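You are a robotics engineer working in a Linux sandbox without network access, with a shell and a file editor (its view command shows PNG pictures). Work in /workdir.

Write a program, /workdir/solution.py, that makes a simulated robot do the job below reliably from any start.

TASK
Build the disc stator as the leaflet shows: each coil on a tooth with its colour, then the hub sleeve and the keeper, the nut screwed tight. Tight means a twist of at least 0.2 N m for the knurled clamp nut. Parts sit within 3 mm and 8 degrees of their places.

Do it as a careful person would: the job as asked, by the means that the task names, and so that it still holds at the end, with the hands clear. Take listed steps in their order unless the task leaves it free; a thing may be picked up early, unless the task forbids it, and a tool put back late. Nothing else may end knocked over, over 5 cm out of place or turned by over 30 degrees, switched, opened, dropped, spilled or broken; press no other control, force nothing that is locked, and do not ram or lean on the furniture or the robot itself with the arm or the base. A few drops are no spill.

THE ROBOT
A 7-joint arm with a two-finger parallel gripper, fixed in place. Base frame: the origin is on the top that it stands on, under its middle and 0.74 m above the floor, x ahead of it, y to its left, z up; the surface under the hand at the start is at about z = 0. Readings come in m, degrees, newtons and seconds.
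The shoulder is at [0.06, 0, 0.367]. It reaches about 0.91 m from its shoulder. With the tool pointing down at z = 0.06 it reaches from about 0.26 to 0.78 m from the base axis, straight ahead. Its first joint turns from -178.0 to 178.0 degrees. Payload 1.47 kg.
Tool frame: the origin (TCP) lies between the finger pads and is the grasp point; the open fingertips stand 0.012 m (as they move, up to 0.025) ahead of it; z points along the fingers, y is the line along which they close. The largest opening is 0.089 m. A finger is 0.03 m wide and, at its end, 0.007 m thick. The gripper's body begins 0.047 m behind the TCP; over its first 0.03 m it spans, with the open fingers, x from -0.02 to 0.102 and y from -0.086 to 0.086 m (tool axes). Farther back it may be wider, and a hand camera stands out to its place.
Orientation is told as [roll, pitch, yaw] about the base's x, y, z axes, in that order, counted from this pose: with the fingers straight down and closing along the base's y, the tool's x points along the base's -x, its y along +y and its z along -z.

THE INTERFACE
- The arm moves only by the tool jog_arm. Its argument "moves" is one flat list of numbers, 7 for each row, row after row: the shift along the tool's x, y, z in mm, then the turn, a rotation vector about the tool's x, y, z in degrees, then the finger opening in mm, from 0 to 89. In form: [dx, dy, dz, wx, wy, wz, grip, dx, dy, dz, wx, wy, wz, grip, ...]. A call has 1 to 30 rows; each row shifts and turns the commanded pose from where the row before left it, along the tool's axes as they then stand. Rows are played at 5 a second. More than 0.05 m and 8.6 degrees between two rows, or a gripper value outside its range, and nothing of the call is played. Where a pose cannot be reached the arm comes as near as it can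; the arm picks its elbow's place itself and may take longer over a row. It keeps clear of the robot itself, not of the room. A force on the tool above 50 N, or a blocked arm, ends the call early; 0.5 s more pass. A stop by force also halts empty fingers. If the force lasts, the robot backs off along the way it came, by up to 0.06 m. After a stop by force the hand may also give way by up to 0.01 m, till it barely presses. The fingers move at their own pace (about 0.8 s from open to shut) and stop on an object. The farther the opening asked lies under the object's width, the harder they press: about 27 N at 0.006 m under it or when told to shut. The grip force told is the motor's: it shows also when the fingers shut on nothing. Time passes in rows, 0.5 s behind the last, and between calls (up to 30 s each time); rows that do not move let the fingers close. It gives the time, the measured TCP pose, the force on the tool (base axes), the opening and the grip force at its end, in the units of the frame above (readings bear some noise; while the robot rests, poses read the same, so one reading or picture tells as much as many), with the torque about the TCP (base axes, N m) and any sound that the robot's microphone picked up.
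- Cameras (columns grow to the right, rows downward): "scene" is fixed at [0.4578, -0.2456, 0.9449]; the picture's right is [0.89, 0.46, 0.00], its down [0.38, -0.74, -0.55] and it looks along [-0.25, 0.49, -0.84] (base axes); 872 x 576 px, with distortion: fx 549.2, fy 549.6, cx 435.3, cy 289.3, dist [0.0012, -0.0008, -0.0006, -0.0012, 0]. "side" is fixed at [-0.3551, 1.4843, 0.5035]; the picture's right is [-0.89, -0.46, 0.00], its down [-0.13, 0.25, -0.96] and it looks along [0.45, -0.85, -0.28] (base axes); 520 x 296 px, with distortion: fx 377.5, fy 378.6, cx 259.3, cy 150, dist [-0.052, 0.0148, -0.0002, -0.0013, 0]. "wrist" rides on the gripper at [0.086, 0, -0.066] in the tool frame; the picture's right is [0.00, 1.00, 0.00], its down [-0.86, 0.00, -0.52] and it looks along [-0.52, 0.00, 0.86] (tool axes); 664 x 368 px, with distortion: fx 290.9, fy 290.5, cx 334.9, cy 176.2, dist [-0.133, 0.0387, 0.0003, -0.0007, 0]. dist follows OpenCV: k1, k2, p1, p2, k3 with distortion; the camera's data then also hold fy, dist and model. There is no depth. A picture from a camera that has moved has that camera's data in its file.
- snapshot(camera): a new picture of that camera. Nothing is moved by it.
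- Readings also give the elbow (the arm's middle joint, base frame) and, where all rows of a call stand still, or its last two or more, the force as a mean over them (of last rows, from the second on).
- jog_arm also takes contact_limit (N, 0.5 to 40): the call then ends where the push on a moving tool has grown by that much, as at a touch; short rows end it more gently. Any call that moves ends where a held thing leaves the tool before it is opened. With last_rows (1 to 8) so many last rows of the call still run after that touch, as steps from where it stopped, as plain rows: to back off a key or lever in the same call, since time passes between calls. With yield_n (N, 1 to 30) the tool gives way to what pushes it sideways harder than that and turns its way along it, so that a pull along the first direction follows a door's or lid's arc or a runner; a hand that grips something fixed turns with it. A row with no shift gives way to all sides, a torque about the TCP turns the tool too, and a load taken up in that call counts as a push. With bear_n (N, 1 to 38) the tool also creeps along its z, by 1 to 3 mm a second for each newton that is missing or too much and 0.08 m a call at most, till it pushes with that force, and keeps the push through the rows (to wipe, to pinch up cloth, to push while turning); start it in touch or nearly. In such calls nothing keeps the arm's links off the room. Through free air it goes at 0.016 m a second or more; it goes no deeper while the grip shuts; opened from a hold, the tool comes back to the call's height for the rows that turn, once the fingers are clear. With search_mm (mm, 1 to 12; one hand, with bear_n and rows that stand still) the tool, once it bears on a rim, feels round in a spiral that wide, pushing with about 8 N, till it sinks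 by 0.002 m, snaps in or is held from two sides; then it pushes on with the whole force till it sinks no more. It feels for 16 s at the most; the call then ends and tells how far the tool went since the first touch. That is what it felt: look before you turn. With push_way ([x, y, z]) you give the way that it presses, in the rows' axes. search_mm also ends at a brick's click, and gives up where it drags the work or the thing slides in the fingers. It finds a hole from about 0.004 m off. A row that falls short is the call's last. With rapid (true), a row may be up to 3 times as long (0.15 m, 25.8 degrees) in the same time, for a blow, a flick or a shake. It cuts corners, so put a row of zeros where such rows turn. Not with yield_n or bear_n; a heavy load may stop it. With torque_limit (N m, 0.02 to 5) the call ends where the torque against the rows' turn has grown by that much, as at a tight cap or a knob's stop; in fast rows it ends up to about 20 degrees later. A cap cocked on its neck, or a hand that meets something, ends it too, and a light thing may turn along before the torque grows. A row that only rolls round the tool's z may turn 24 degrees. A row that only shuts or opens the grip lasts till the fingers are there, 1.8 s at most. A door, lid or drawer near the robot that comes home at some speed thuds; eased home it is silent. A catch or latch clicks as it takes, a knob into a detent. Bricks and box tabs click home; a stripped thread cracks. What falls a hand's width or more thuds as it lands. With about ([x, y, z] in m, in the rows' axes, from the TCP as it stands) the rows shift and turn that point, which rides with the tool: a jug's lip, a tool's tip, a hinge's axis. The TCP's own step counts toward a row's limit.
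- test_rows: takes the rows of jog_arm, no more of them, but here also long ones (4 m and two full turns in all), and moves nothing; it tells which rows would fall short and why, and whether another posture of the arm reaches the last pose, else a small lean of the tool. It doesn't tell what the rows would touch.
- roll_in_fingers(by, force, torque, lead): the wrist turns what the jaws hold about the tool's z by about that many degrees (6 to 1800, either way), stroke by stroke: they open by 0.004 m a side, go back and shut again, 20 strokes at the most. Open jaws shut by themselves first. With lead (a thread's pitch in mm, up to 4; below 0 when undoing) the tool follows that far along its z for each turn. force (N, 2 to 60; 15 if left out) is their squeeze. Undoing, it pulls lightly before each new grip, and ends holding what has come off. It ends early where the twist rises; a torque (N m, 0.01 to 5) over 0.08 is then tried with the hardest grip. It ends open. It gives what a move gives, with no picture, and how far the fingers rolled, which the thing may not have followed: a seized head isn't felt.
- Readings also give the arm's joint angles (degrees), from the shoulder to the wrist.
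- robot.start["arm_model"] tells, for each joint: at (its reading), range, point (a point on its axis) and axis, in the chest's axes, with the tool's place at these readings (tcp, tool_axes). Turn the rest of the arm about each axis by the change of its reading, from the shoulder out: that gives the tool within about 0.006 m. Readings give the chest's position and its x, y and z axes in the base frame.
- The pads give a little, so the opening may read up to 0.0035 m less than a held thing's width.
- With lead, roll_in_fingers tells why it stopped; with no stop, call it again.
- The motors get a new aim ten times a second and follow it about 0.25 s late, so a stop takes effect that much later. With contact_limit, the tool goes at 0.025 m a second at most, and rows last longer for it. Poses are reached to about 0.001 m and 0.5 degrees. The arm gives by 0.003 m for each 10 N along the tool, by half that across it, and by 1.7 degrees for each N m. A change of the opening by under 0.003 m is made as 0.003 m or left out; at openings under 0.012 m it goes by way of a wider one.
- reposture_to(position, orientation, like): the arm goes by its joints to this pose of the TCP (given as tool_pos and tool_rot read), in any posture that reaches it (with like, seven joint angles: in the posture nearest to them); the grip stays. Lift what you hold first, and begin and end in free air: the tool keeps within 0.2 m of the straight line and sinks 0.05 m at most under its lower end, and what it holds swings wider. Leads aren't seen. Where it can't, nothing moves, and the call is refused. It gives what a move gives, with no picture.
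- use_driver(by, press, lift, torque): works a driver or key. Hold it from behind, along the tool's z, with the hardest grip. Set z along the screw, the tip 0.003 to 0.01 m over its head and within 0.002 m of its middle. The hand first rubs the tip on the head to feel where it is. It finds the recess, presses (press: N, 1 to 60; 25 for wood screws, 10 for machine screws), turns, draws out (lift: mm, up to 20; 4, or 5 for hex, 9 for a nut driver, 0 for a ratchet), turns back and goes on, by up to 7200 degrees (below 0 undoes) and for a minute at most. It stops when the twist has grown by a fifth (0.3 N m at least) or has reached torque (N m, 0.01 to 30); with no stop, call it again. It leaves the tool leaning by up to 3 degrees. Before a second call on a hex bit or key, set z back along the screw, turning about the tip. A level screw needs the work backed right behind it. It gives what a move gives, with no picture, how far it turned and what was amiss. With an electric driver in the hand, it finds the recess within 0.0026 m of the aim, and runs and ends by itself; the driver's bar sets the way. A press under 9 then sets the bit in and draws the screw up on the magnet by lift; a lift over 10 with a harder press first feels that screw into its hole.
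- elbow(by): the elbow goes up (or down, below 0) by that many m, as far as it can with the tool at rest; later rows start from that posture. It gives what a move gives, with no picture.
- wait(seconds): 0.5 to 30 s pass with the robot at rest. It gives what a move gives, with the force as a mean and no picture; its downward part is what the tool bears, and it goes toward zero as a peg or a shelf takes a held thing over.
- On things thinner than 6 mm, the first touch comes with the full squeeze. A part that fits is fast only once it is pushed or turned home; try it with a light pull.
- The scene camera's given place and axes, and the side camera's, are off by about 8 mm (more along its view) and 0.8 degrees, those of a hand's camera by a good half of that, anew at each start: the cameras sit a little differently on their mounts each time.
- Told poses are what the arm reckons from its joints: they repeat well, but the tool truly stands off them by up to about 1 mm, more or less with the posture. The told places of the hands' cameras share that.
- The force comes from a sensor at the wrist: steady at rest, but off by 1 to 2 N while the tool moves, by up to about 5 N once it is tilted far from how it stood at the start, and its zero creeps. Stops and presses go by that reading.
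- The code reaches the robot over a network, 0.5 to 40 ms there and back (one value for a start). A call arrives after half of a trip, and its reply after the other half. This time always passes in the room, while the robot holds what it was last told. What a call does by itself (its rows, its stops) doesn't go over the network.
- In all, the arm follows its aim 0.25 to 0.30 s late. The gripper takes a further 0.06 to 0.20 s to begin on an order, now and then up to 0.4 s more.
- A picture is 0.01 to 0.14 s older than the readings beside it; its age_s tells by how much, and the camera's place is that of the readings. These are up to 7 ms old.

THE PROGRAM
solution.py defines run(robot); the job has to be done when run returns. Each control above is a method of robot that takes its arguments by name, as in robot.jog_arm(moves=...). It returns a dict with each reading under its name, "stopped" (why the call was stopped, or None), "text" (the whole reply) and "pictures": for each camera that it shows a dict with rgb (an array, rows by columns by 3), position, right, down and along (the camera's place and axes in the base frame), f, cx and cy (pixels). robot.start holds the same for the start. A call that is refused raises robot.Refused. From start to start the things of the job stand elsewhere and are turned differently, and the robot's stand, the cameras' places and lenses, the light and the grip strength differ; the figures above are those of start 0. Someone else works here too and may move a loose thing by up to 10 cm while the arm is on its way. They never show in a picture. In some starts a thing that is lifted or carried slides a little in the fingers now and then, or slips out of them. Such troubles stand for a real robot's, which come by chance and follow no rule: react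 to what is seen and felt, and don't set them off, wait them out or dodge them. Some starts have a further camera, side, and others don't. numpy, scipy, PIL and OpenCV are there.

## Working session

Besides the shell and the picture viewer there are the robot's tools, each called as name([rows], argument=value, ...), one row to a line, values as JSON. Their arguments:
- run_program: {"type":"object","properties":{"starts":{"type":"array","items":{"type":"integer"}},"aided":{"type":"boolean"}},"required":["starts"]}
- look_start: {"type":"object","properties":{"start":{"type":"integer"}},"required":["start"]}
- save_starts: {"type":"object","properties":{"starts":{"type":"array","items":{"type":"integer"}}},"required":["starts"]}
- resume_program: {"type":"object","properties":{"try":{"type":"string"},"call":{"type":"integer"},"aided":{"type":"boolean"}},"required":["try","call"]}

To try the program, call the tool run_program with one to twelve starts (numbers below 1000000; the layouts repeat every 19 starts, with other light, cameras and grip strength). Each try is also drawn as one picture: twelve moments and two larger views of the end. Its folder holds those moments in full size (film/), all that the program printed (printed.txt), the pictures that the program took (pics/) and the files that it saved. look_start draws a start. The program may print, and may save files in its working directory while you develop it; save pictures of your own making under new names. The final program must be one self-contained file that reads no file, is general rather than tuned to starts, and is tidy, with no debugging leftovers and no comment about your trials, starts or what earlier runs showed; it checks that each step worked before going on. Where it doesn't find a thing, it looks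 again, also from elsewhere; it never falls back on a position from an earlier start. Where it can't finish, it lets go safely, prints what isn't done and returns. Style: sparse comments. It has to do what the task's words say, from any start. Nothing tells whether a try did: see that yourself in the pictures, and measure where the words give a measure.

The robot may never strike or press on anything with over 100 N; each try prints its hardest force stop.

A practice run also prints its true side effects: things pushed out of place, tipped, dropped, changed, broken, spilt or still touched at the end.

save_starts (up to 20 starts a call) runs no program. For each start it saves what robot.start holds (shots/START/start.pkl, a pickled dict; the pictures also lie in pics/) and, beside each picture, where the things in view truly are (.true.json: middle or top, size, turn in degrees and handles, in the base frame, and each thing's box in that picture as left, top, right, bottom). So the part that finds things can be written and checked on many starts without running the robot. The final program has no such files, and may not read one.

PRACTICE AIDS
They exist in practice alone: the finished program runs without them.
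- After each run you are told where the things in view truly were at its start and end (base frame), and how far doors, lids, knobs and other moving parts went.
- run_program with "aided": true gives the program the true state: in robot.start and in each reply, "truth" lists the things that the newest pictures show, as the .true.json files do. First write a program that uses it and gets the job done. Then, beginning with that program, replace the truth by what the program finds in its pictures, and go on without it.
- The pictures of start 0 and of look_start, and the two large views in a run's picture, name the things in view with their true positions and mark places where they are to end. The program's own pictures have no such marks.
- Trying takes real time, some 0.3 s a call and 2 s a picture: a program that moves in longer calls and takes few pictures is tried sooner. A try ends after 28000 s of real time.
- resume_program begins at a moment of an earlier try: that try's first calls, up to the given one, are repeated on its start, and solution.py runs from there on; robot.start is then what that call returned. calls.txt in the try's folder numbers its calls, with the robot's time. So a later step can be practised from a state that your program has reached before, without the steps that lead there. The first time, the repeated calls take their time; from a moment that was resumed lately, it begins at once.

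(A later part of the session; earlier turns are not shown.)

```bash
cd /workdir/src; cat f_job.py; cat y_probe.py z_hook.py
```

```text
# ---------------------------------------------------------------- the job

LIFT = 0.03
GAP = 0.014
SETTLED = np.array([0.02, 0.02, 0.0005, 0.002, 0.002, 0.5])
GRIPPED = np.array([0.003, 0.003, 0.001, 0.015, 0.015, 0.15])


class Job:
    def __init__(self, robot):
        self.robot, self.arm, self.camera, self.room = robot, Arm(robot), Camera(), Room()
        self.views = []
        self.teeth = [None] * 9
        self.filled = set()
        self.done = []
        self.refused = []
        self.kind = self.held = None

    # ------------------------------------------------------------ moving and looking

    def look(self):
        picture = self.robot.snapshot(camera="wrist")["pictures"]["wrist"]
        return View(self.camera, picture, self.arm.pose, self.arm.width)

    def scan(self):
        self.views.append(self.look())
        self.room.carve(self.views[-1])
        return self.views[-1]

    def travel(self, goal, opening=None, then=()):
        """Takes the tool to a pose round all obstacles, provided that it can go on to the poses in then."""
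        arm = self.arm
        opening = arm.width if opening is None else opening
        points = hand(max(opening, arm.width), self.kind, self.held)
        route = self.room.route(polar_of(arm.pose), polar_of(goal), points, self.kind is not None)
        if route is None:
            return False
        legs = zip([polar_of(arm.pose), *route], route)
        poses = [pose for a, b in legs for pose in sweep(a, b, 0.25, rad(50))[1:]]
        if not arm.reaches((poses + list(then))[:30], opening):
            return False
        if self.kind is None:
            arm.opening = opening
        for node in route:
            stopped = arm.swing(node)
            self.check_grip()
            if stopped or norm(arm.pose[:3, 3] - pose_at(node)[0, :3, 3]) > 0.01:
                raise Trouble(f"the arm stopped on its way ({stopped})")
        return True

    def check_grip(self):
        if self.kind is not None and self.arm.width < self.arm.opening + 0.004:
            kind, self.kind, self.held = self.kind, None, None
            raise Trouble(f"the {kind.name} part slipped out of the fingers")

    def look_at(self, point, distance, twist=None):
        """Takes a picture of a point from about this distance, with the wrist near the given twist."""
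        twist = np.clip(polar_of(self.arm.pose)[3], -2, 2) if twist is None else twist
        bearing = polar_of(frame(point))[0]
        options = []
        for change in rad([0, 25, -25, 50, -50, 90, -90, 130, -130]):
            for lean in rad([0, 20, -20, 40]):
                for further in (0.0, 0.04, 0.09, 0.16, 0.24):
                    pose = pose_at([bearing, 0, 0, twist + change, lean, 0])[0]
                    sight = pose[:3, :3] @ (-0.37, 0, 0.93) * (distance + further)
                    pose[:3, 3] = point - sight - pose[:3, :3] @ (0.086, 0, -0.066)
                    options.append((abs(change) + 2 * abs(lean) + 8 * further, pose, sight))
        tries = 0
        for _, pose, sight in sorted(options, key=lambda option: option[0]):
            ray = point - np.linspace(0.2, 1, 20)[:, None] * sight
            if (pose[2, 3] > 0.08 and abs(polar_of(pose)[3]) < rad(135) and self.room.distance(ray, False).min() > 0.008
                    and self.room.clearance(pose, hand(0.07))[0] > 0.02):
                if self.travel(pose, 0.07):
                    return self.scan()
                tries += 1
                if tries == 4:
                    break
        return None

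    # ------------------------------------------------------------ getting to know the table

    def survey(self, shift=0.0):
        """Sweeps the arm round at a height, looking down and outward, as far as the table goes."""
        stands = [[(0.36, 0.32, 12), (0.30, 0.38, 15), (0.22, 0.40, 18)],
                  [(0.50, 0.36, 42), (0.43, 0.38, 45), (0.35, 0.42, 48)]]

        def visit(bearing):
            count = len(self.views)
            for choices in stands:
                for reach, height, lean in choices:
                    pose = pose_at([bearing, reach, height, 0, rad(lean), 0])[0]
                    if self.room.clearance(pose, hand(0.089))[0] > 0.03 and self.travel(pose, 0.089):
                        self.scan()
                        break
            stands.reverse()
            if self.room.leaflet is None:
                self.room.find_leaflet()
            return len(self.views) > count

        home = polar_of(self.arm.pose)[0] + shift
        visit(home)
        for side in (1, -1) if home > 0 else (-1, 1):
            for bearing in home + side * rad(34) * np.arange(1, 8):
                spots = pose_at([[bearing, reach, 0, 0, 0, 0] for reach in np.linspace(0.22, 0.6, 20)])[:, :3, 3]
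                if abs(bearing) > rad(135) or self.room.table[self.room.index(spots)].mean() < 0.1 or not visit(bearing):
                    break

    def calibrate(self):
        """Finds the disc, and from several views of its dots the camera's true mount and the teeth's colours."""
        sightings = [(view, find_disc(view)) for view in self.views]
        disc = max((found for _, found in sightings), key=lambda found: found.quality)
        if disc.quality < 0.45:
            raise Trouble("the disc is not in sight")
        disc = self.room.disc = flat(*disc.pose[:2, 3], yaw_of(disc.pose))
        self.room.excuse(disc, DISC_RADIUS + 0.03)
        for twist, distance in ((0, 0.17), (110, 0.15), (40, 0.21), (-40, 0.14), (-110, 0.18)):
            view = self.look_at(disc[:3, 3] + (0, 0, TOOTH_TOP), distance, rad(twist))
            if view is not None:
                sightings.append((view, find_disc(view, disc, 0.12)))
        last = next(found.pose for _, found in reversed(sightings) if found.quality > 0.45)
        disc = flat(*last[:2, 3], yaw_of(last))
        sightings = [(view, fit_disc(view, same_turn(found.pose, disc), LOOSE)) for view, found in sightings
                     if found.quality > 0.45 and apart(found.pose, disc) < 0.02]
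        spread = np.r_[[0.005] * 3, [0.01] * 3, 1.0, 1.0, 1.0]

        def misfits(x):
            pose = disc @ flat(*x[6:])
            return np.concatenate([misfit(view, found.edges, pose, view.told @ nudge(x[:6])) * found.edges[3]
                                   for view, found in sightings] + [x / spread])

        start = least_squares(misfits, np.zeros(9), x_scale=1e-3).x
        result = least_squares(misfits, start, x_scale=1e-3, loss="cauchy", f_scale=0.7)
        self.camera.error = nudge(result.x[:6])
        self.room.disc = disc @ flat(*result.x[6:])
        colours = sum(dot_colours(view, self.room.disc) for view, _ in sightings)
        self.teeth = [COLOURS[i] for i in colours.argmax(1)]
        print("cal", len(sightings), np.round(result.x[:6] * 1000, 1), "%.2f" % np.median(abs(result.fun)), np.round(as_six(self.room.disc), 4)[[0, 1, 5]], "".join(t[0] for t in self.teeth))  # DEV
        if any(self.teeth.count(colour) != 3 for colour in COLOURS):
            raise Trouble("the teeth's colours are unclear")

    def redraw(self):
        """Draws the map anew from all views, with the calibrated camera."""
        self.room.free[:] = self.room.table[:] = False
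        for view in self.views:
            self.room.carve(view)
        self.room.find_leaflet()
        self.room.excuse(self.room.disc, DISC_RADIUS + 0.03)

    def take_stock(self, views):
        """Adds the loose parts seen in these views to the known ones, as far as some are missing."""
        seen = [part for view in views for kind in KINDS if self.missing(kind) for part in find_parts(view, kind)]
        for part in sorted(seen, key=lambda part: -part.score):
            others = [other.pose for other in self.room.parts]
            if (part.score > 0.45 and self.missing(part.kind) and apart(part.pose, self.room.disc) > DISC_RADIUS
                    and all(apart(part.pose, other) > 0.025 for other in others)):
                self.room.parts.append(part)
                self.room.excuse(part.pose, part.kind.radius + 0.02)

    def missing(self, kind):
        return kind.count - self.done.count(kind) - sum(part.kind is kind for part in self.room.parts)

    # ------------------------------------------------------------ planning

    def seat(self, kind, slot):
        """Where a part belongs; slot is the tooth for a coil and a free angle for the others."""
        if kind.coil:
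            return self.room.disc @ flat(0, 0, TOOTH_ANGLES[slot]) @ flat(TOOTH_CIRCLE, 0, 0, kind.seat)
        return self.room.disc @ flat(0, 0, slot, kind.seat)

    @staticmethod
    def let_go_height(kind, grasp):
        """How far above its seat a part is let go: fingers that would not fit between the teeth stay over them."""
        lowest = place(grasp.pose, hand(grasp.width))[:, 2].min()
        return 0.0 if grasp.plain else TOOTH_TOP + 0.0015 - lowest - kind.seat

    def pick_strain(self, part, grasp, pose=None):
        pose = (part.pose if pose is None else pose) @ grasp.pose
        if abs(polar_of(pose)[3]) > MAX_TWIST or self.was_refused(pose):
            return np.inf, None
        poses = np.array([pose, raised(pose, LIFT / 2), raised(pose, LIFT)])
        return min((strain(pose, self.room.clearance(poses, hand(grasp.width + gap), skip=part).min()) + extra,
                    grasp.width + gap) for gap, extra in ((GAP, 0.0), (0.008, 0.4)))

    def put_strain(self, kind, grasp, slot):
        pose = raised(self.seat(kind, slot), self.let_go_height(kind, grasp)) @ grasp.pose
        if abs(polar_of(pose)[3]) > MAX_TWIST or self.was_refused(pose):
            return np.inf
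        top = self.entry(kind) + 0.012 + grasp.pose[2, 3] - pose[2, 3]
        poses = np.array([raised(pose, top * share) for share in (0, 0.5, 1)])
        room = self.room.clearance(poses, hand(grasp.width + 0.008, kind, inverse(grasp.pose)), disc=False).min()
        return strain(pose, room) + grasp.awkward

    @staticmethod
    def entry(kind):
        return TOOTH_TOP if kind.coil else STUD_TOP

    def was_refused(self, pose):
        return any(apart(pose, other) < 0.012 and norm(as_six(inverse(other) @ pose)[3:]) < 0.1 for other in self.refused)

    def plan(self, kind):
        """The best (part, grasp, opening, slot); the slot is None if the part has to be set down and taken anew."""
        if kind.coil:
            slots = [tooth for tooth in range(9) if self.teeth[tooth] == kind.name and tooth not in self.filled]
            puts = {grasp: min((self.put_strain(kind, grasp, slot), slot) for slot in slots)
                    for grasp in grasps(kind) if abs(grasp.pitch) < rad(35)}
        else:
            upright = [grasp for grasp in grasps(kind) if grasp.plain]
            cost, angle = min((self.put_strain(kind, upright[0], angle), angle) for angle in rad(np.arange(0, 360, 15)))
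            puts = {grasp: (cost, angle + yaw_of(upright[0].pose) - yaw_of(grasp.pose)) for grasp in upright}
        wanted = min(puts, key=lambda grasp: puts[grasp][0])
        best = (np.inf,)
        for part in self.room.parts:
            for grasp in sorted(grasps(kind), key=lambda grasp: grasp.awkward) if part.kind is kind else ():
                cost, slot = puts.get(grasp, (np.inf, None))
                detour = puts[wanted][0] + 1.2 + 0.4 * grasp.awkward + 3 * part.staged
                cost, slot = (cost, slot) if cost <= detour else (detour, None)
                cost += 0.3 * apart(part.pose, self.arm.pose)
                if cost < best[0]:
                    extra, opening = self.pick_strain(part, grasp)
                    if cost + extra < best[0]:
                        best = (cost + extra, part, grasp, opening, slot, wanted)
        if best[0] == np.inf:
            raise Trouble(f"there is no room to take and fit a {kind.name} part")
        return best[1:]

    # ------------------------------------------------------------ handling

    def pick(self, part, grasp, opening):
        arm, kind = self.arm, part.kind
        planned = part.pose @ grasp.pose
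        if not self.travel(raised(planned, LIFT), opening, [planned]):
            self.refused.append(planned)
            raise Trouble(f"the arm cannot get at the {kind.name} part that way")
        for height in (LIFT, 0.0):
            self.find_again(part, self.look())
            goal = part.pose @ grasp.pose
            shift = as_six(inverse(goal) @ planned)
            if norm(shift[:3]) > (0.008 if height else 0.0035) or norm(shift[3:]) > rad(12):
                arm.line(raised(arm.pose, LIFT - height))
                raise Trouble(f"the {kind.name} part is not where it was")
            if height:
                planned = goal
                arm.line(raised(goal, LIFT - 0.005))
                if arm.line(goal, step=0.01, contact_limit=6):
                    arm.line(raised(arm.pose, LIFT))
                    self.find_again(part, self.look())
                    raise Trouble(f"the fingers met something at the {kind.name} part")
        held = inverse(arm.pose) @ part.pose
        held[1, 3] = inverse(grasp.pose)[1, 3]
        arm.grip(grasp.width - 0.012)
        print(" pick", kind.name, np.round(part.pose[:2, 3], 3), "%d%s" % (np.degrees(grasp.pitch), "s" * grasp.slanted), "w", arm.width, "J7", arm.reply["joint angles"][6], "t", arm.reply["time_s"])  # DEV
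        if abs(arm.width - grasp.width) > 0.004:
            arm.grip(opening)
            arm.line(raised(arm.pose, LIFT))
            raise Trouble(f"the fingers did not close properly on the {kind.name} part")
        self.room.parts.remove(part)
        self.kind, self.held = kind, held
        arm.line(raised(arm.pose, LIFT))
        self.check_grip()

    def find_again(self, part, view):
        others = [other for other in self.room.parts if other is not part]
        for within, least in ((0.012, 0.3), (0.12, 0.45)):
            for found in find_parts(view, part.kind, part.pose, within):
                if found.score > least and all(apart(found.pose, other.pose) > 0.025 for other in others):
                    part.pose = found.pose if part.kind.coil else flat(*found.pose[:2, 3])
                    return
        self.room.parts.remove(part)
        raise Trouble(f"the {part.kind.name} part has gone")

    def measure_held(self, view):
        guess = view.tool @ self.held
        found = fit(view, contours(view, self.kind, guess), guess, GRIPPED)
        print("  held q %.2f" % found.quality, np.round(as_six(inverse(guess) @ found.pose) * ([1000] * 3 + [57.3] * 3), 1), end="")  # DEV
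        if found.quality > 0.5:
            self.held = inverse(view.tool) @ found.pose
        view.hidden.append(place(view.tool @ self.held, outline(self.kind)))

    def measure_disc(self, view):
        disc = self.room.disc
        found = fit_disc(view, disc, SETTLED)
        print(" disc q %.2f" % found.quality, np.round(as_six(inverse(disc) @ found.pose) * ([1000] * 3 + [57.3] * 3), 1)[[0, 1, 2, 5]])  # DEV
        if found.quality < 0.6:
            raise Trouble("the disc is not where it was")
        self.room.disc = flat(*found.pose[:2, 3], yaw_of(found.pose))

    def aim(self, slot, above):
        """The tool pose that holds the part level, this far above its seat."""
        goal = raised(self.seat(self.kind, slot), above) @ inverse(self.held)
        return goal

    def insert(self, grasp, slot):
        arm, kind = self.arm, self.kind
        entry, final = self.entry(kind) - kind.seat, self.let_go_height(kind, grasp)
        if not self.travel(self.aim(slot, entry + 0.012), then=[self.aim(slot, final)]):
            self.refused.append(self.aim(slot, final))
            raise Trouble("the arm cannot get to the disc that way")
        for offset in [(0, 0), (0, 0), (1.5, 0), (-1.5, 0), (0, 1.5), (0, -1.5)]:
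            view = self.look()
            self.measure_held(view)
            self.measure_disc(view)
            shift = frame((*np.multiply(offset, 0.001), 0))
            arm.line(shift @ self.aim(slot, entry + 0.005))
            stopped = arm.line(shift @ self.aim(slot, final - 0.0005), step=0.004, contact_limit=5)
            self.check_grip()
            height = (arm.pose @ self.held)[2, 3] - kind.seat
            print("  in h %.1f" % (height * 1000), np.round(1000 * (inverse(self.seat(kind, slot)) @ arm.pose @ self.held)[:2, 3], 1), arm.reply["ft_force"], bool(stopped))  # DEV
            if height < entry - 0.004:
                return
            arm.line(self.aim(slot, entry + 0.012))
        raise Trouble(f"the {kind.name} part does not go on")

    def let_go(self, gap, rise):
        arm = self.arm
        self.kind = self.held = None
        arm.grip(arm.width + gap)
        arm.line(raised(arm.pose, rise))

    def set_aside(self, grasp, wanted):
        """Sets the held part down on a free spot, turned so that it can be taken with the wanted grasp."""
        arm, room, kind = self.arm, self.room, self.kind
        table = cv2.morphologyEx(room.table.astype(np.uint8), cv2.MORPH_CLOSE, np.ones((21, 21), np.uint8))
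        inner = cv2.distanceTransform(table, cv2.DIST_L2, 5)[::4, ::4] * room.CELL > 0.06
        spots = room.cells[::4, ::4][inner]
        reach = norm(spots - SHOULDER[:2], axis=1)
        space = room.distance(np.c_[spots, np.full(len(spots), 0.01)])
        for part in room.parts:
            space = np.minimum(space, norm(spots - part.pose[:2, 3], axis=1) - part.kind.radius)
        costs = (norm(spots - arm.pose[:2, 3], axis=1) + norm(spots - room.disc[:2, 3], axis=1)
                 + 15 * np.maximum(0.07 + kind.radius - space, 0) + 5 * np.maximum(abs(reach - 0.45) - 0.12, 0))
        options = []
        for i in np.argsort(costs)[:60:6]:
            for yaw in rad(np.arange(0, 360, 30)):
                pose = flat(*spots[i], yaw)
                cost = self.pick_strain(None, grasp, pose)[0] + kind.coil * self.pick_strain(None, wanted, pose)[0]
                twist = abs(polar_of(pose @ grasp.pose)[3] - polar_of(arm.pose)[3])
                if np.isfinite(cost):
                    options.append((costs[i] + cost + 0.2 * twist, pose))
        for _, pose in sorted(options, key=lambda option: option[0])[:8]:
            if self.travel(raised(pose, LIFT) @ inverse(self.held), then=[pose @ inverse(self.held)]):
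                self.measure_held(self.look())
                arm.line(raised(pose, 0.008) @ inverse(self.held))
                arm.line(raised(pose, -0.002) @ inverse(self.held), step=0.003, contact_limit=4)
                self.check_grip()
                self.let_go(GAP, LIFT)
                room.parts.append(Part(kind, pose, 1.0, True))
                return
        raise Trouble("there is no free spot on the table")

    def fit_part(self, kind):
        part, grasp, opening, slot, wanted = self.plan(kind)
        self.pick(part, grasp, opening)
        if slot is None:
            self.set_aside(grasp, wanted)
            return
        self.insert(grasp, slot)
        if kind is NUT:
            return self.screw()
        self.let_go(0.008, self.entry(kind) + 0.025 - kind.seat)
        view = self.look()  # DEV
        f = fit(view, contours(view, kind, self.seat(kind, slot)), self.seat(kind, slot), np.array([0.001, 0.001, 0.01, 0.05, 0.05, 0.03]))  # DEV
        print("  seated q %.2f" % f.quality, np.round(as_six(inverse(self.seat(kind, slot)) @ f.pose) * ([1000] * 3 + [57.3] * 3), 1))  # DEV
        self.done.append(kind)
        if kind.coil:
            self.filled.add(slot)

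    def screw(self):
        self.done.append(NUT)


def same_turn(pose, disc):
    """The disc pose turned by whole teeth so that it comes nearest to an earlier one."""
    teeth = np.round(wrap(yaw_of(disc) - yaw_of(pose)) / TOOTH_ANGLES[1])
    return pose @ flat(0, 0, teeth * TOOTH_ANGLES[1])


def run(robot):
    arm = Arm(robot)
    def tr():
        d = robot.snapshot(camera='wrist')
        return [t['yaw'] for t in d['truth'] if 'nut' in t['name'] or 'disc' in t['name']]
    d = arm.read(robot.roll_in_fingers(by=-50, torque=0.5, force=60))
    m0 = d['moment'][2]
    arm.grip(0.0)
    print(m0, arm.reply['moment'], arm.reply['grip_force'], arm.width, tr())
    for i in range(16):
        d = arm.read(robot.jog_arm(moves=[0, 0, 0, 0, 0, 4 if i < 12 else 3, 0]))
        print(d['tool_rot'][2], d['moment'][2], d['grip_width'], tr()[1], end=' | ')
    print()
    for step, n in ((3, 20), (8, 8), (22, 4), (22, 4)):
        d = arm.read(robot.jog_arm(moves=[0, 0, 0, 0, 0, step, 0] * n))
        print(step, d['tool_rot'][2], d['moment'][2], d['grip_width'], d['joint angles'][6], tr())
        arm.grip(0.04)
        d = arm.read(robot.jog_arm(moves=[0, 0, 0, 0, 0, -step * n / 4, 40] * 4))
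        arm.grip(0.0)
    for tq in (0.2, 0.25, 0.3):
        d = arm.read(robot.jog_arm(moves=[0, 0, 0, 0, 0, 2, 0] * 20, torque_limit=tq))
        print(tq, d['tool_rot'][2], d['moment'][2], d['stopped'], tr())
        arm.grip(0.04); arm.grip(0.0); print(arm.reply['moment'][2])


import pickle as _pickle, time as _time
class _Recorder:
    def __init__(s, robot):
        s._r = robot; s.Refused = robot.Refused; s.start = robot.start; s._f = open('log.pkl', 'wb'); s._save('start', {}, robot.start)
    def _save(s, name, k, d):
        d = dict(d)
        if d.get('pictures'):
            d['pictures'] = {c: {**p, 'rgb': cv2.imencode('.png', np.asarray(p['rgb']))[1]} for c, p in d['pictures'].items()}
        _pickle.dump((name, k, d), s._f); s._f.flush()
    def __getattr__(s, name):
        def call(**k):
            try: d = getattr(s._r, name)(**k)
            except s.Refused as e:
                s._save(name, k, {'refused': str(e)}); raise
            s._save(name, k, d); return d
        return call
_run = run
def run(robot):
    t = _time.time(); c = _time.process_time()
    try: _run(_Recorder(robot))
    finally: print('real %.0f s, cpu %.0f s' % (_time.time() - t, _time.process_time() - c))
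```

View /workdir/start0/pics/000_scene.png

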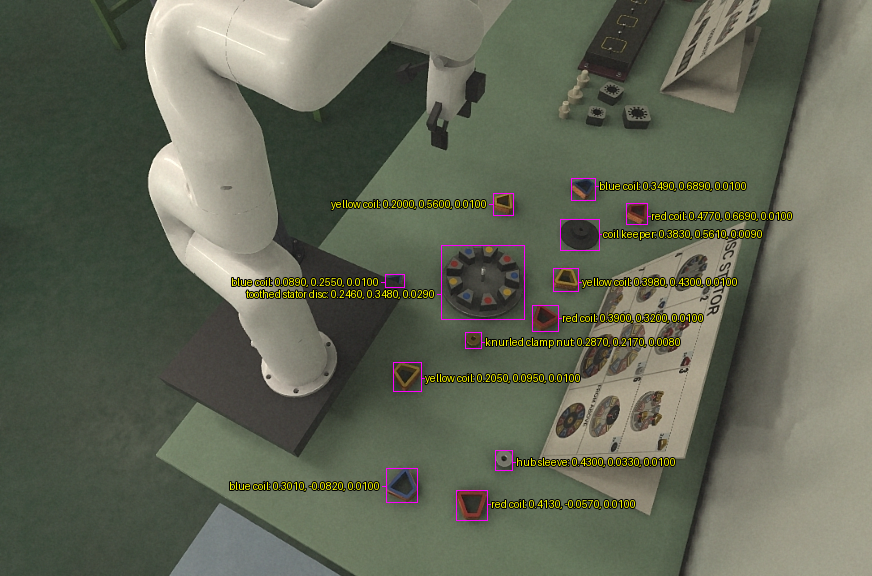

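```bash
cd /workdir; cat dev/lib.py dev/sh.py dev/ls.py; ls runs/010_start0 runs/013_start0; cat runs/010_start0/printed.txt; nproc; free -g
```

```text
import pickle, glob, sys, json, numpy as np, cv2
def load(parts='a b c d e f g'):
    src=''.join(open(f).read() for p in parts.split() for f in sorted(glob.glob(f'/workdir/src/{p}_*.py')))
    open('/workdir/dev/core.py','w').write(src)
load()
sys.path.insert(0,'/workdir/dev')
from core import *
from cam import start, truth, show, grid
def log(run):
    f=open(glob.glob(f'/workdir/runs/{run}*/log.pkl')[0],'rb'); out=[]
    while True:
        try: n,k,d=pickle.load(f)
        except EOFError: return out
        for p in (d.get('pictures') or {}).values(): p['rgb']=cv2.imdecode(p['rgb'],1)
        out.append((n,k,d))
def tool(d): return frame(d['tool_pos'],Rotation.from_euler('xyz',d['tool_rot'],degrees=True).as_matrix()@np.diag([-1.,1,-1]))
def views(run,cam=None):
    cam=cam or Camera(); out=[]
    for i,(n,k,d) in enumerate(log(run)):
        if 'tool_pos' in d: last=d
        if n=='snapshot' and 'wrist' in d['pictures']:
            v=View(cam,d['pictures']['wrist'],tool(last),last['grip_width']); v.call=i; v.truth=d.get('truth'); out.append(v)
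    return out
def roommap(room):
    im=np.zeros(room.SIZE+(3,),np.float32)
    for f in room.free: im+=f[...,None]*np.array([25,40,25])
    P=np.dstack([room.cells,np.zeros(room.SIZE)])
    if room.leaflet is not None:
        d=room.leaflet_distance(P); im[(d<0.0)&(d>-0.007)]=(255,0,0)
    o=np.maximum(PLATE[0,:2]-room.cells,room.cells-PLATE[1,:2]).max(2); im[abs(o)<0.003]=(0,0,255)
    return np.ascontiguousarray(im[::-1,::-1])
def calib(run):
    import re
    line=[l for l in open(glob.glob(f'/workdir/runs/{run}*/printed.txt')[0]) if l.startswith('cal')][-1]
    a=[np.array(x.split(),float) for x in re.findall(r'\[([^\]]*)\]',line)]
    cam=Camera(); cam.error=nudge(a[0]/1000); return cam,flat(*a[1])
def draw(v,faces,pose,zoom=3,size=(330,230),edges=None,mask=False):
    P=np.vstack([p for f in faces for p,_ in f]); u=v.project(place(pose,P)); c=u.mean(0)
    rgb=v.rgb+(1-v.clear())[...,None]*np.float32([20,0,0])*mask
    w,h=size; o=c-np.array([w,h])/zoom/2*2
    M=np.array([[zoom,0,-o[0]*zoom],[0,zoom,-o[1]*zoom]]); im=cv2.warpAffine(rgb,M,(2*w,2*h),flags=cv2.INTER_CUBIC)
    for q in (u-o)*zoom: cv2.circle(im,(int(round(q[0])),int(round(q[1]))),1,(255,255,255),-1)
    if edges:
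        for q,wt in zip((edges[1]-o)*zoom,edges[3]):
            if wt>0.1: cv2.circle(im,(int(round(q[0])),int(round(q[1]))),1,(0,255,0),-1)
    return im
from lib import *
run=sys.argv[1]; n=int(sys.argv[2]); V=views(run); ims=[]
sel=eval('V[%s]'%sys.argv[3]) if ':' in sys.argv[3] else [min(V,key=lambda v:abs(v.call-int(k))) for k in sys.argv[3].split(',')]
crop=len(sys.argv)>4
for v in sel:
    im=cv2.resize(v.rgb[150:350,215:455],None,fx=2,fy=2,interpolation=cv2.INTER_CUBIC) if crop else v.rgb.copy()
    cv2.putText(im,'%d z%.3f'%(v.call,v.tool[2,3]),(5,15),0,0.5,(255,255,255)); ims.append(im)
show(grid(ims,n),gain=1.4)
from lib import *
L=log(sys.argv[1]); a,b=int(sys.argv[2]),int(sys.argv[3])
for i,(n,k,d) in list(enumerate(L))[a:b]:
    if 'tool_pos' in d: print(i,n[:4],{x:y for x,y in k.items() if x!='moves'} or '',d['tool_pos'],d['tool_rot'],'F',d['ft_force'],'M',d['moment'][2],'w',d['grip_width'],(d['stopped'] or '')[:int(sys.argv[4]) if len(sys.argv)>4 else 20],np.round(d['joint angles']).astype(int)[[2,4,5,6]])
    elif n=='snapshot': print(i,'snap',[(t['centre'],t['yaw'],t['tilt']) for t in d.get('truth',[]) if len(sys.argv)>5 and sys.argv[5] in t['name']])
    else: print(i,n,str(d.get('would fall short',d.get('refused','')))[:200])
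runs/010_start0:
calls.txt
film
film.png
log.pkl
pics
printed.txt
solution.py

runs/013_start0:
calls.txt
film
film.png
log.pkl
pics
printed.txt
solution.py
cal 10 [ 3.2 -3.  -2.5 -8.1 -0.7  8.4] 0.19 [0.2468 0.3481 0.4065] brybrybry
[('sle', 0.94), ('yel', 0.91), ('nut', 0.9), ('blu', 0.9), ('red', 0.87), ('kee', 0.86), ('red', 0.85), ('yel', 0.85), ('blu', 0.82), ('yel', 0.8), ('blu', 0.74), ('red', 0.61)]
 pick red [0.39  0.321] 0 w 0.0419 J7 32.3 t 60.3
  held q 0.69 [ 0.3  0.9 -0.   0.1  0.1 -0.1] disc q 1.00 [-0.1 -0.3  0.5 -0. ]
  in h 0.2 [-0.5  0.2] [-0.1, -0.5, 0.3] True
  seated q 0.74 [-0.5 -0.9  2.8  3.4 -1.   0.3]
 pick red [ 0.413 -0.058] 0 w 0.0419 J7 -69.7 t 81.1
  held q 0.70 [ 0.2 -0.1 -0.2 -0.   0.1 -0.3] disc q 0.99 [-0.2  0.5  0.3  0. ]
  in h -0.0 [-0.5  0. ] [0.0, 0.1, 0.5] True
  seated q 0.79 [-0.5 -0.2  0.1  0.4 -0.4 -0.6]
 pick red [0.477 0.669] 32s w 0.0464 J7 28.0 t 99.3
  held q 0.51 [ 0.5 -1.2  0.1  0.  -0.  -0.1] pick red [0.1  0.46] 0 w 0.0419 J7 -36.6 t 116.8
  held q 0.81 [ 0.2  0.6 -0.1  0.1  0.2  0.2] disc q 1.00 [-0.2  0.3  0.  -0. ]
  in h 0.1 [0.2 0.3] [-0.7, -0.2, 0.1] True
  seated q 0.75 [ 0.2  0.2 -0.3 -0.8  0.2 -0.2]
 pick yellow [0.397 0.43 ] 0 w 0.0419 J7 19.7 t 135.4
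  held q 0.74 [ 0.4 -0.2  0.1  0.2  0.3 -0.4] disc q 1.00 [ 0.1 -0.5  0.1  0. ]
  in h 0.4 [-0.4  0.2] [0.3, -0.5, 0.3] True
  seated q 0.84 [-0.5  0.7  0.7 -0.4 -0.6  0.5]
 pick yellow [0.201 0.559] 0 w 0.0419 J7 -39.3 t 154.0
  held q 0.58 [-0.2  0.8  0.4  0.1  0.2  0.1] disc q 1.00 [ 0.9  0.3  0.1 -0. ]
  in h 0.4 [ 0.1 -0.1] [-0.3, 0.3, 0.4] True
  seated q 0.85 [ 0.2  0.3  0.8 -0.6 -0.6  0.4]
 pick yellow [0.205 0.095] -16s w 0.0464 J7 -26.7 t 173.9
  held q 0.67 [-0.3 -0.3  0.1  0.1 -0.4  0.2] disc q 0.99 [-0.9 -1.  -0.1 -0.1]
  in h 18.4 [ 0.3 -0.1] [0.7, -0.6, -0.5] False
  seated q 0.75 [ 0.3  0.   0.7 -0.3  0.7  0. ]
 pick blue [ 0.302 -0.083] 0 w 0.0419 J7 -158.2 t 193.8
  held q 0.81 [-0.1  0.2 -0.1 -0.   0.1  0.2] disc q 1.00 [0.1 0.3 0.3 0.1]
  in h 0.1 [0.3 0. ] [0.4, 0.5, -0.1] False
  seated q 0.88 [ 0.3 -0.  -0.3  0.7  0.6  0.3]
 pick blue [0.089 0.253] -8s w 0.0464 J7 -16.8 t 211.7
  held q 0.87 [ 1.5 -0.7  0.1  0.3 -0.3 -1.2] disc q 1.00 [-0.5  0.1  0.2 -0.1]
  in h 17.4 [-0.5  0.8] [0.5, -0.3, -0.1] False
  seated q 0.75 [-0.1  1.   0.2 -1.4  0.2  0.5]
 pick blue [0.349 0.689] 16s w 0.0464 J7 24.0 t 229.6
  held q 0.71 [-0.3  0.7  0.5  0.  -0.3 -0.1] disc q 1.00 [0.8 0.6 0.1 0. ]
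  in h 17.8 [-0.4  0.1] [-0.1, 0.4, -0.3] False
  seated q 1.00 [ 0.1 -0.2 -1.   0.7 -0.6  0.3]
 pick sleeve [0.429 0.033] 0 w 0.028 J7 -10.3 t 246.4
  held q 0.93 [ 0.6  0.5  0.6 -0.2  0.7  0.4] disc q 1.00 [-0.8  0.2  0.   0.1]
  in h 0.7 [ 0.1 -0.2] [0.3, 0.4, 0.9] True
  seated q 0.85 [ 0.6 -0.4  1.1  1.   1.8  0. ]
the keeper part has gone
there is no room to take and fit a keeper part
there is no room to take and fit a keeper part
there is no room to take and fit a keeper part
there is no room to take and fit a keeper part
real 316 s, cpu 22 s
2
               total        used        free      shared  buff/cache   available
Mem:               3           0           3           0           0           3
Swap:              0           0           0
```

```bash
cd /workdir; cat runs/011_start0/printed.txt | tail -8; cat runs/012_start0/printed.txt | tail -12; python3 dev/ls.py 012 268 284 60; python3 dev/ls.py 013 0 12 70 | cut -c1-260
```

```text
    self.pick(part, grasp, opening)
    ~~~~~~~~~^^^^^^^^^^^^^^^^^^^^^^
  File "solution.py", line 1049, in pick
    self.find_again(part, self.look())
    ~~~~~~~~~~~~~~~^^^^^^^^^^^^^^^^^^^
  File "solution.py", line 1083, in find_again
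    raise Trouble(f"the {part.kind.name} part has gone")
<run_path>.Trouble: the keeper part has gone
  File "solution.py", line 1225, in run
    try: _run(_Recorder(robot))
         ~~~~^^^^^^^^^^^^^^^^^^
  File "solution.py", line 1201, in run
    job.fit_part(NUT)
    ~~~~~~~~~~~~^^^^^
  File "solution.py", line 1172, in fit_part
    self.insert(grasp, slot)
    ~~~~~~~~~~~^^^^^^^^^^^^^
  File "solution.py", line 1127, in insert
    raise Trouble(f"the {kind.name} part does not go on")
<run_path>.Trouble: the nut part does not go on
0 star  [0.246, 0.3464, 0.0871] [0.0, 0.5, -109.4] F [0.1, 0.7, 0.8] M -0.01 w 0.028 stopped in row 3: the force on the tool changed by as much as was aske [ 9 -7 18 -3]
1 roll {'by': 540, 'lead': 1.25, 'torque': 0.3} [0.2463, 0.3483, 0.0856] [-0.1, -0.6, 70.6] F [0.5, 0.8, 0.4] M -0.01 w 0.0416  [-24  23  20 154]
2 snap []
3 roll {'by': 540, 'lead': 1.25, 'torque': 0.3} [0.2459, 0.3476, 0.0832] [-0.6, -1.0, 70.3] F [0.6, 0.7, -0.1] M -0.01 w 0.0416  [-24  23  18 155]
4 snap []
5 roll {'by': 540, 'lead': 1.25, 'torque': 0.3} [0.2459, 0.3478, 0.0816] [-0.5, -0.8, 70.0] F [0.3, 0.7, 0.3] M -0.01 w 0.0416  [-24  24  18 154]
6 snap []
7 roll {'by': 540, 'lead': 1.25, 'torque': 0.3} [0.2464, 0.3484, 0.0793] [0.2, 0.7, -126.5] F [0.2, 0.6, 0.2] M -0.01 w 0.0419 the twist at the wrist rose to the torque asked for [ 5 -7 17 14]
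8 snap []
```

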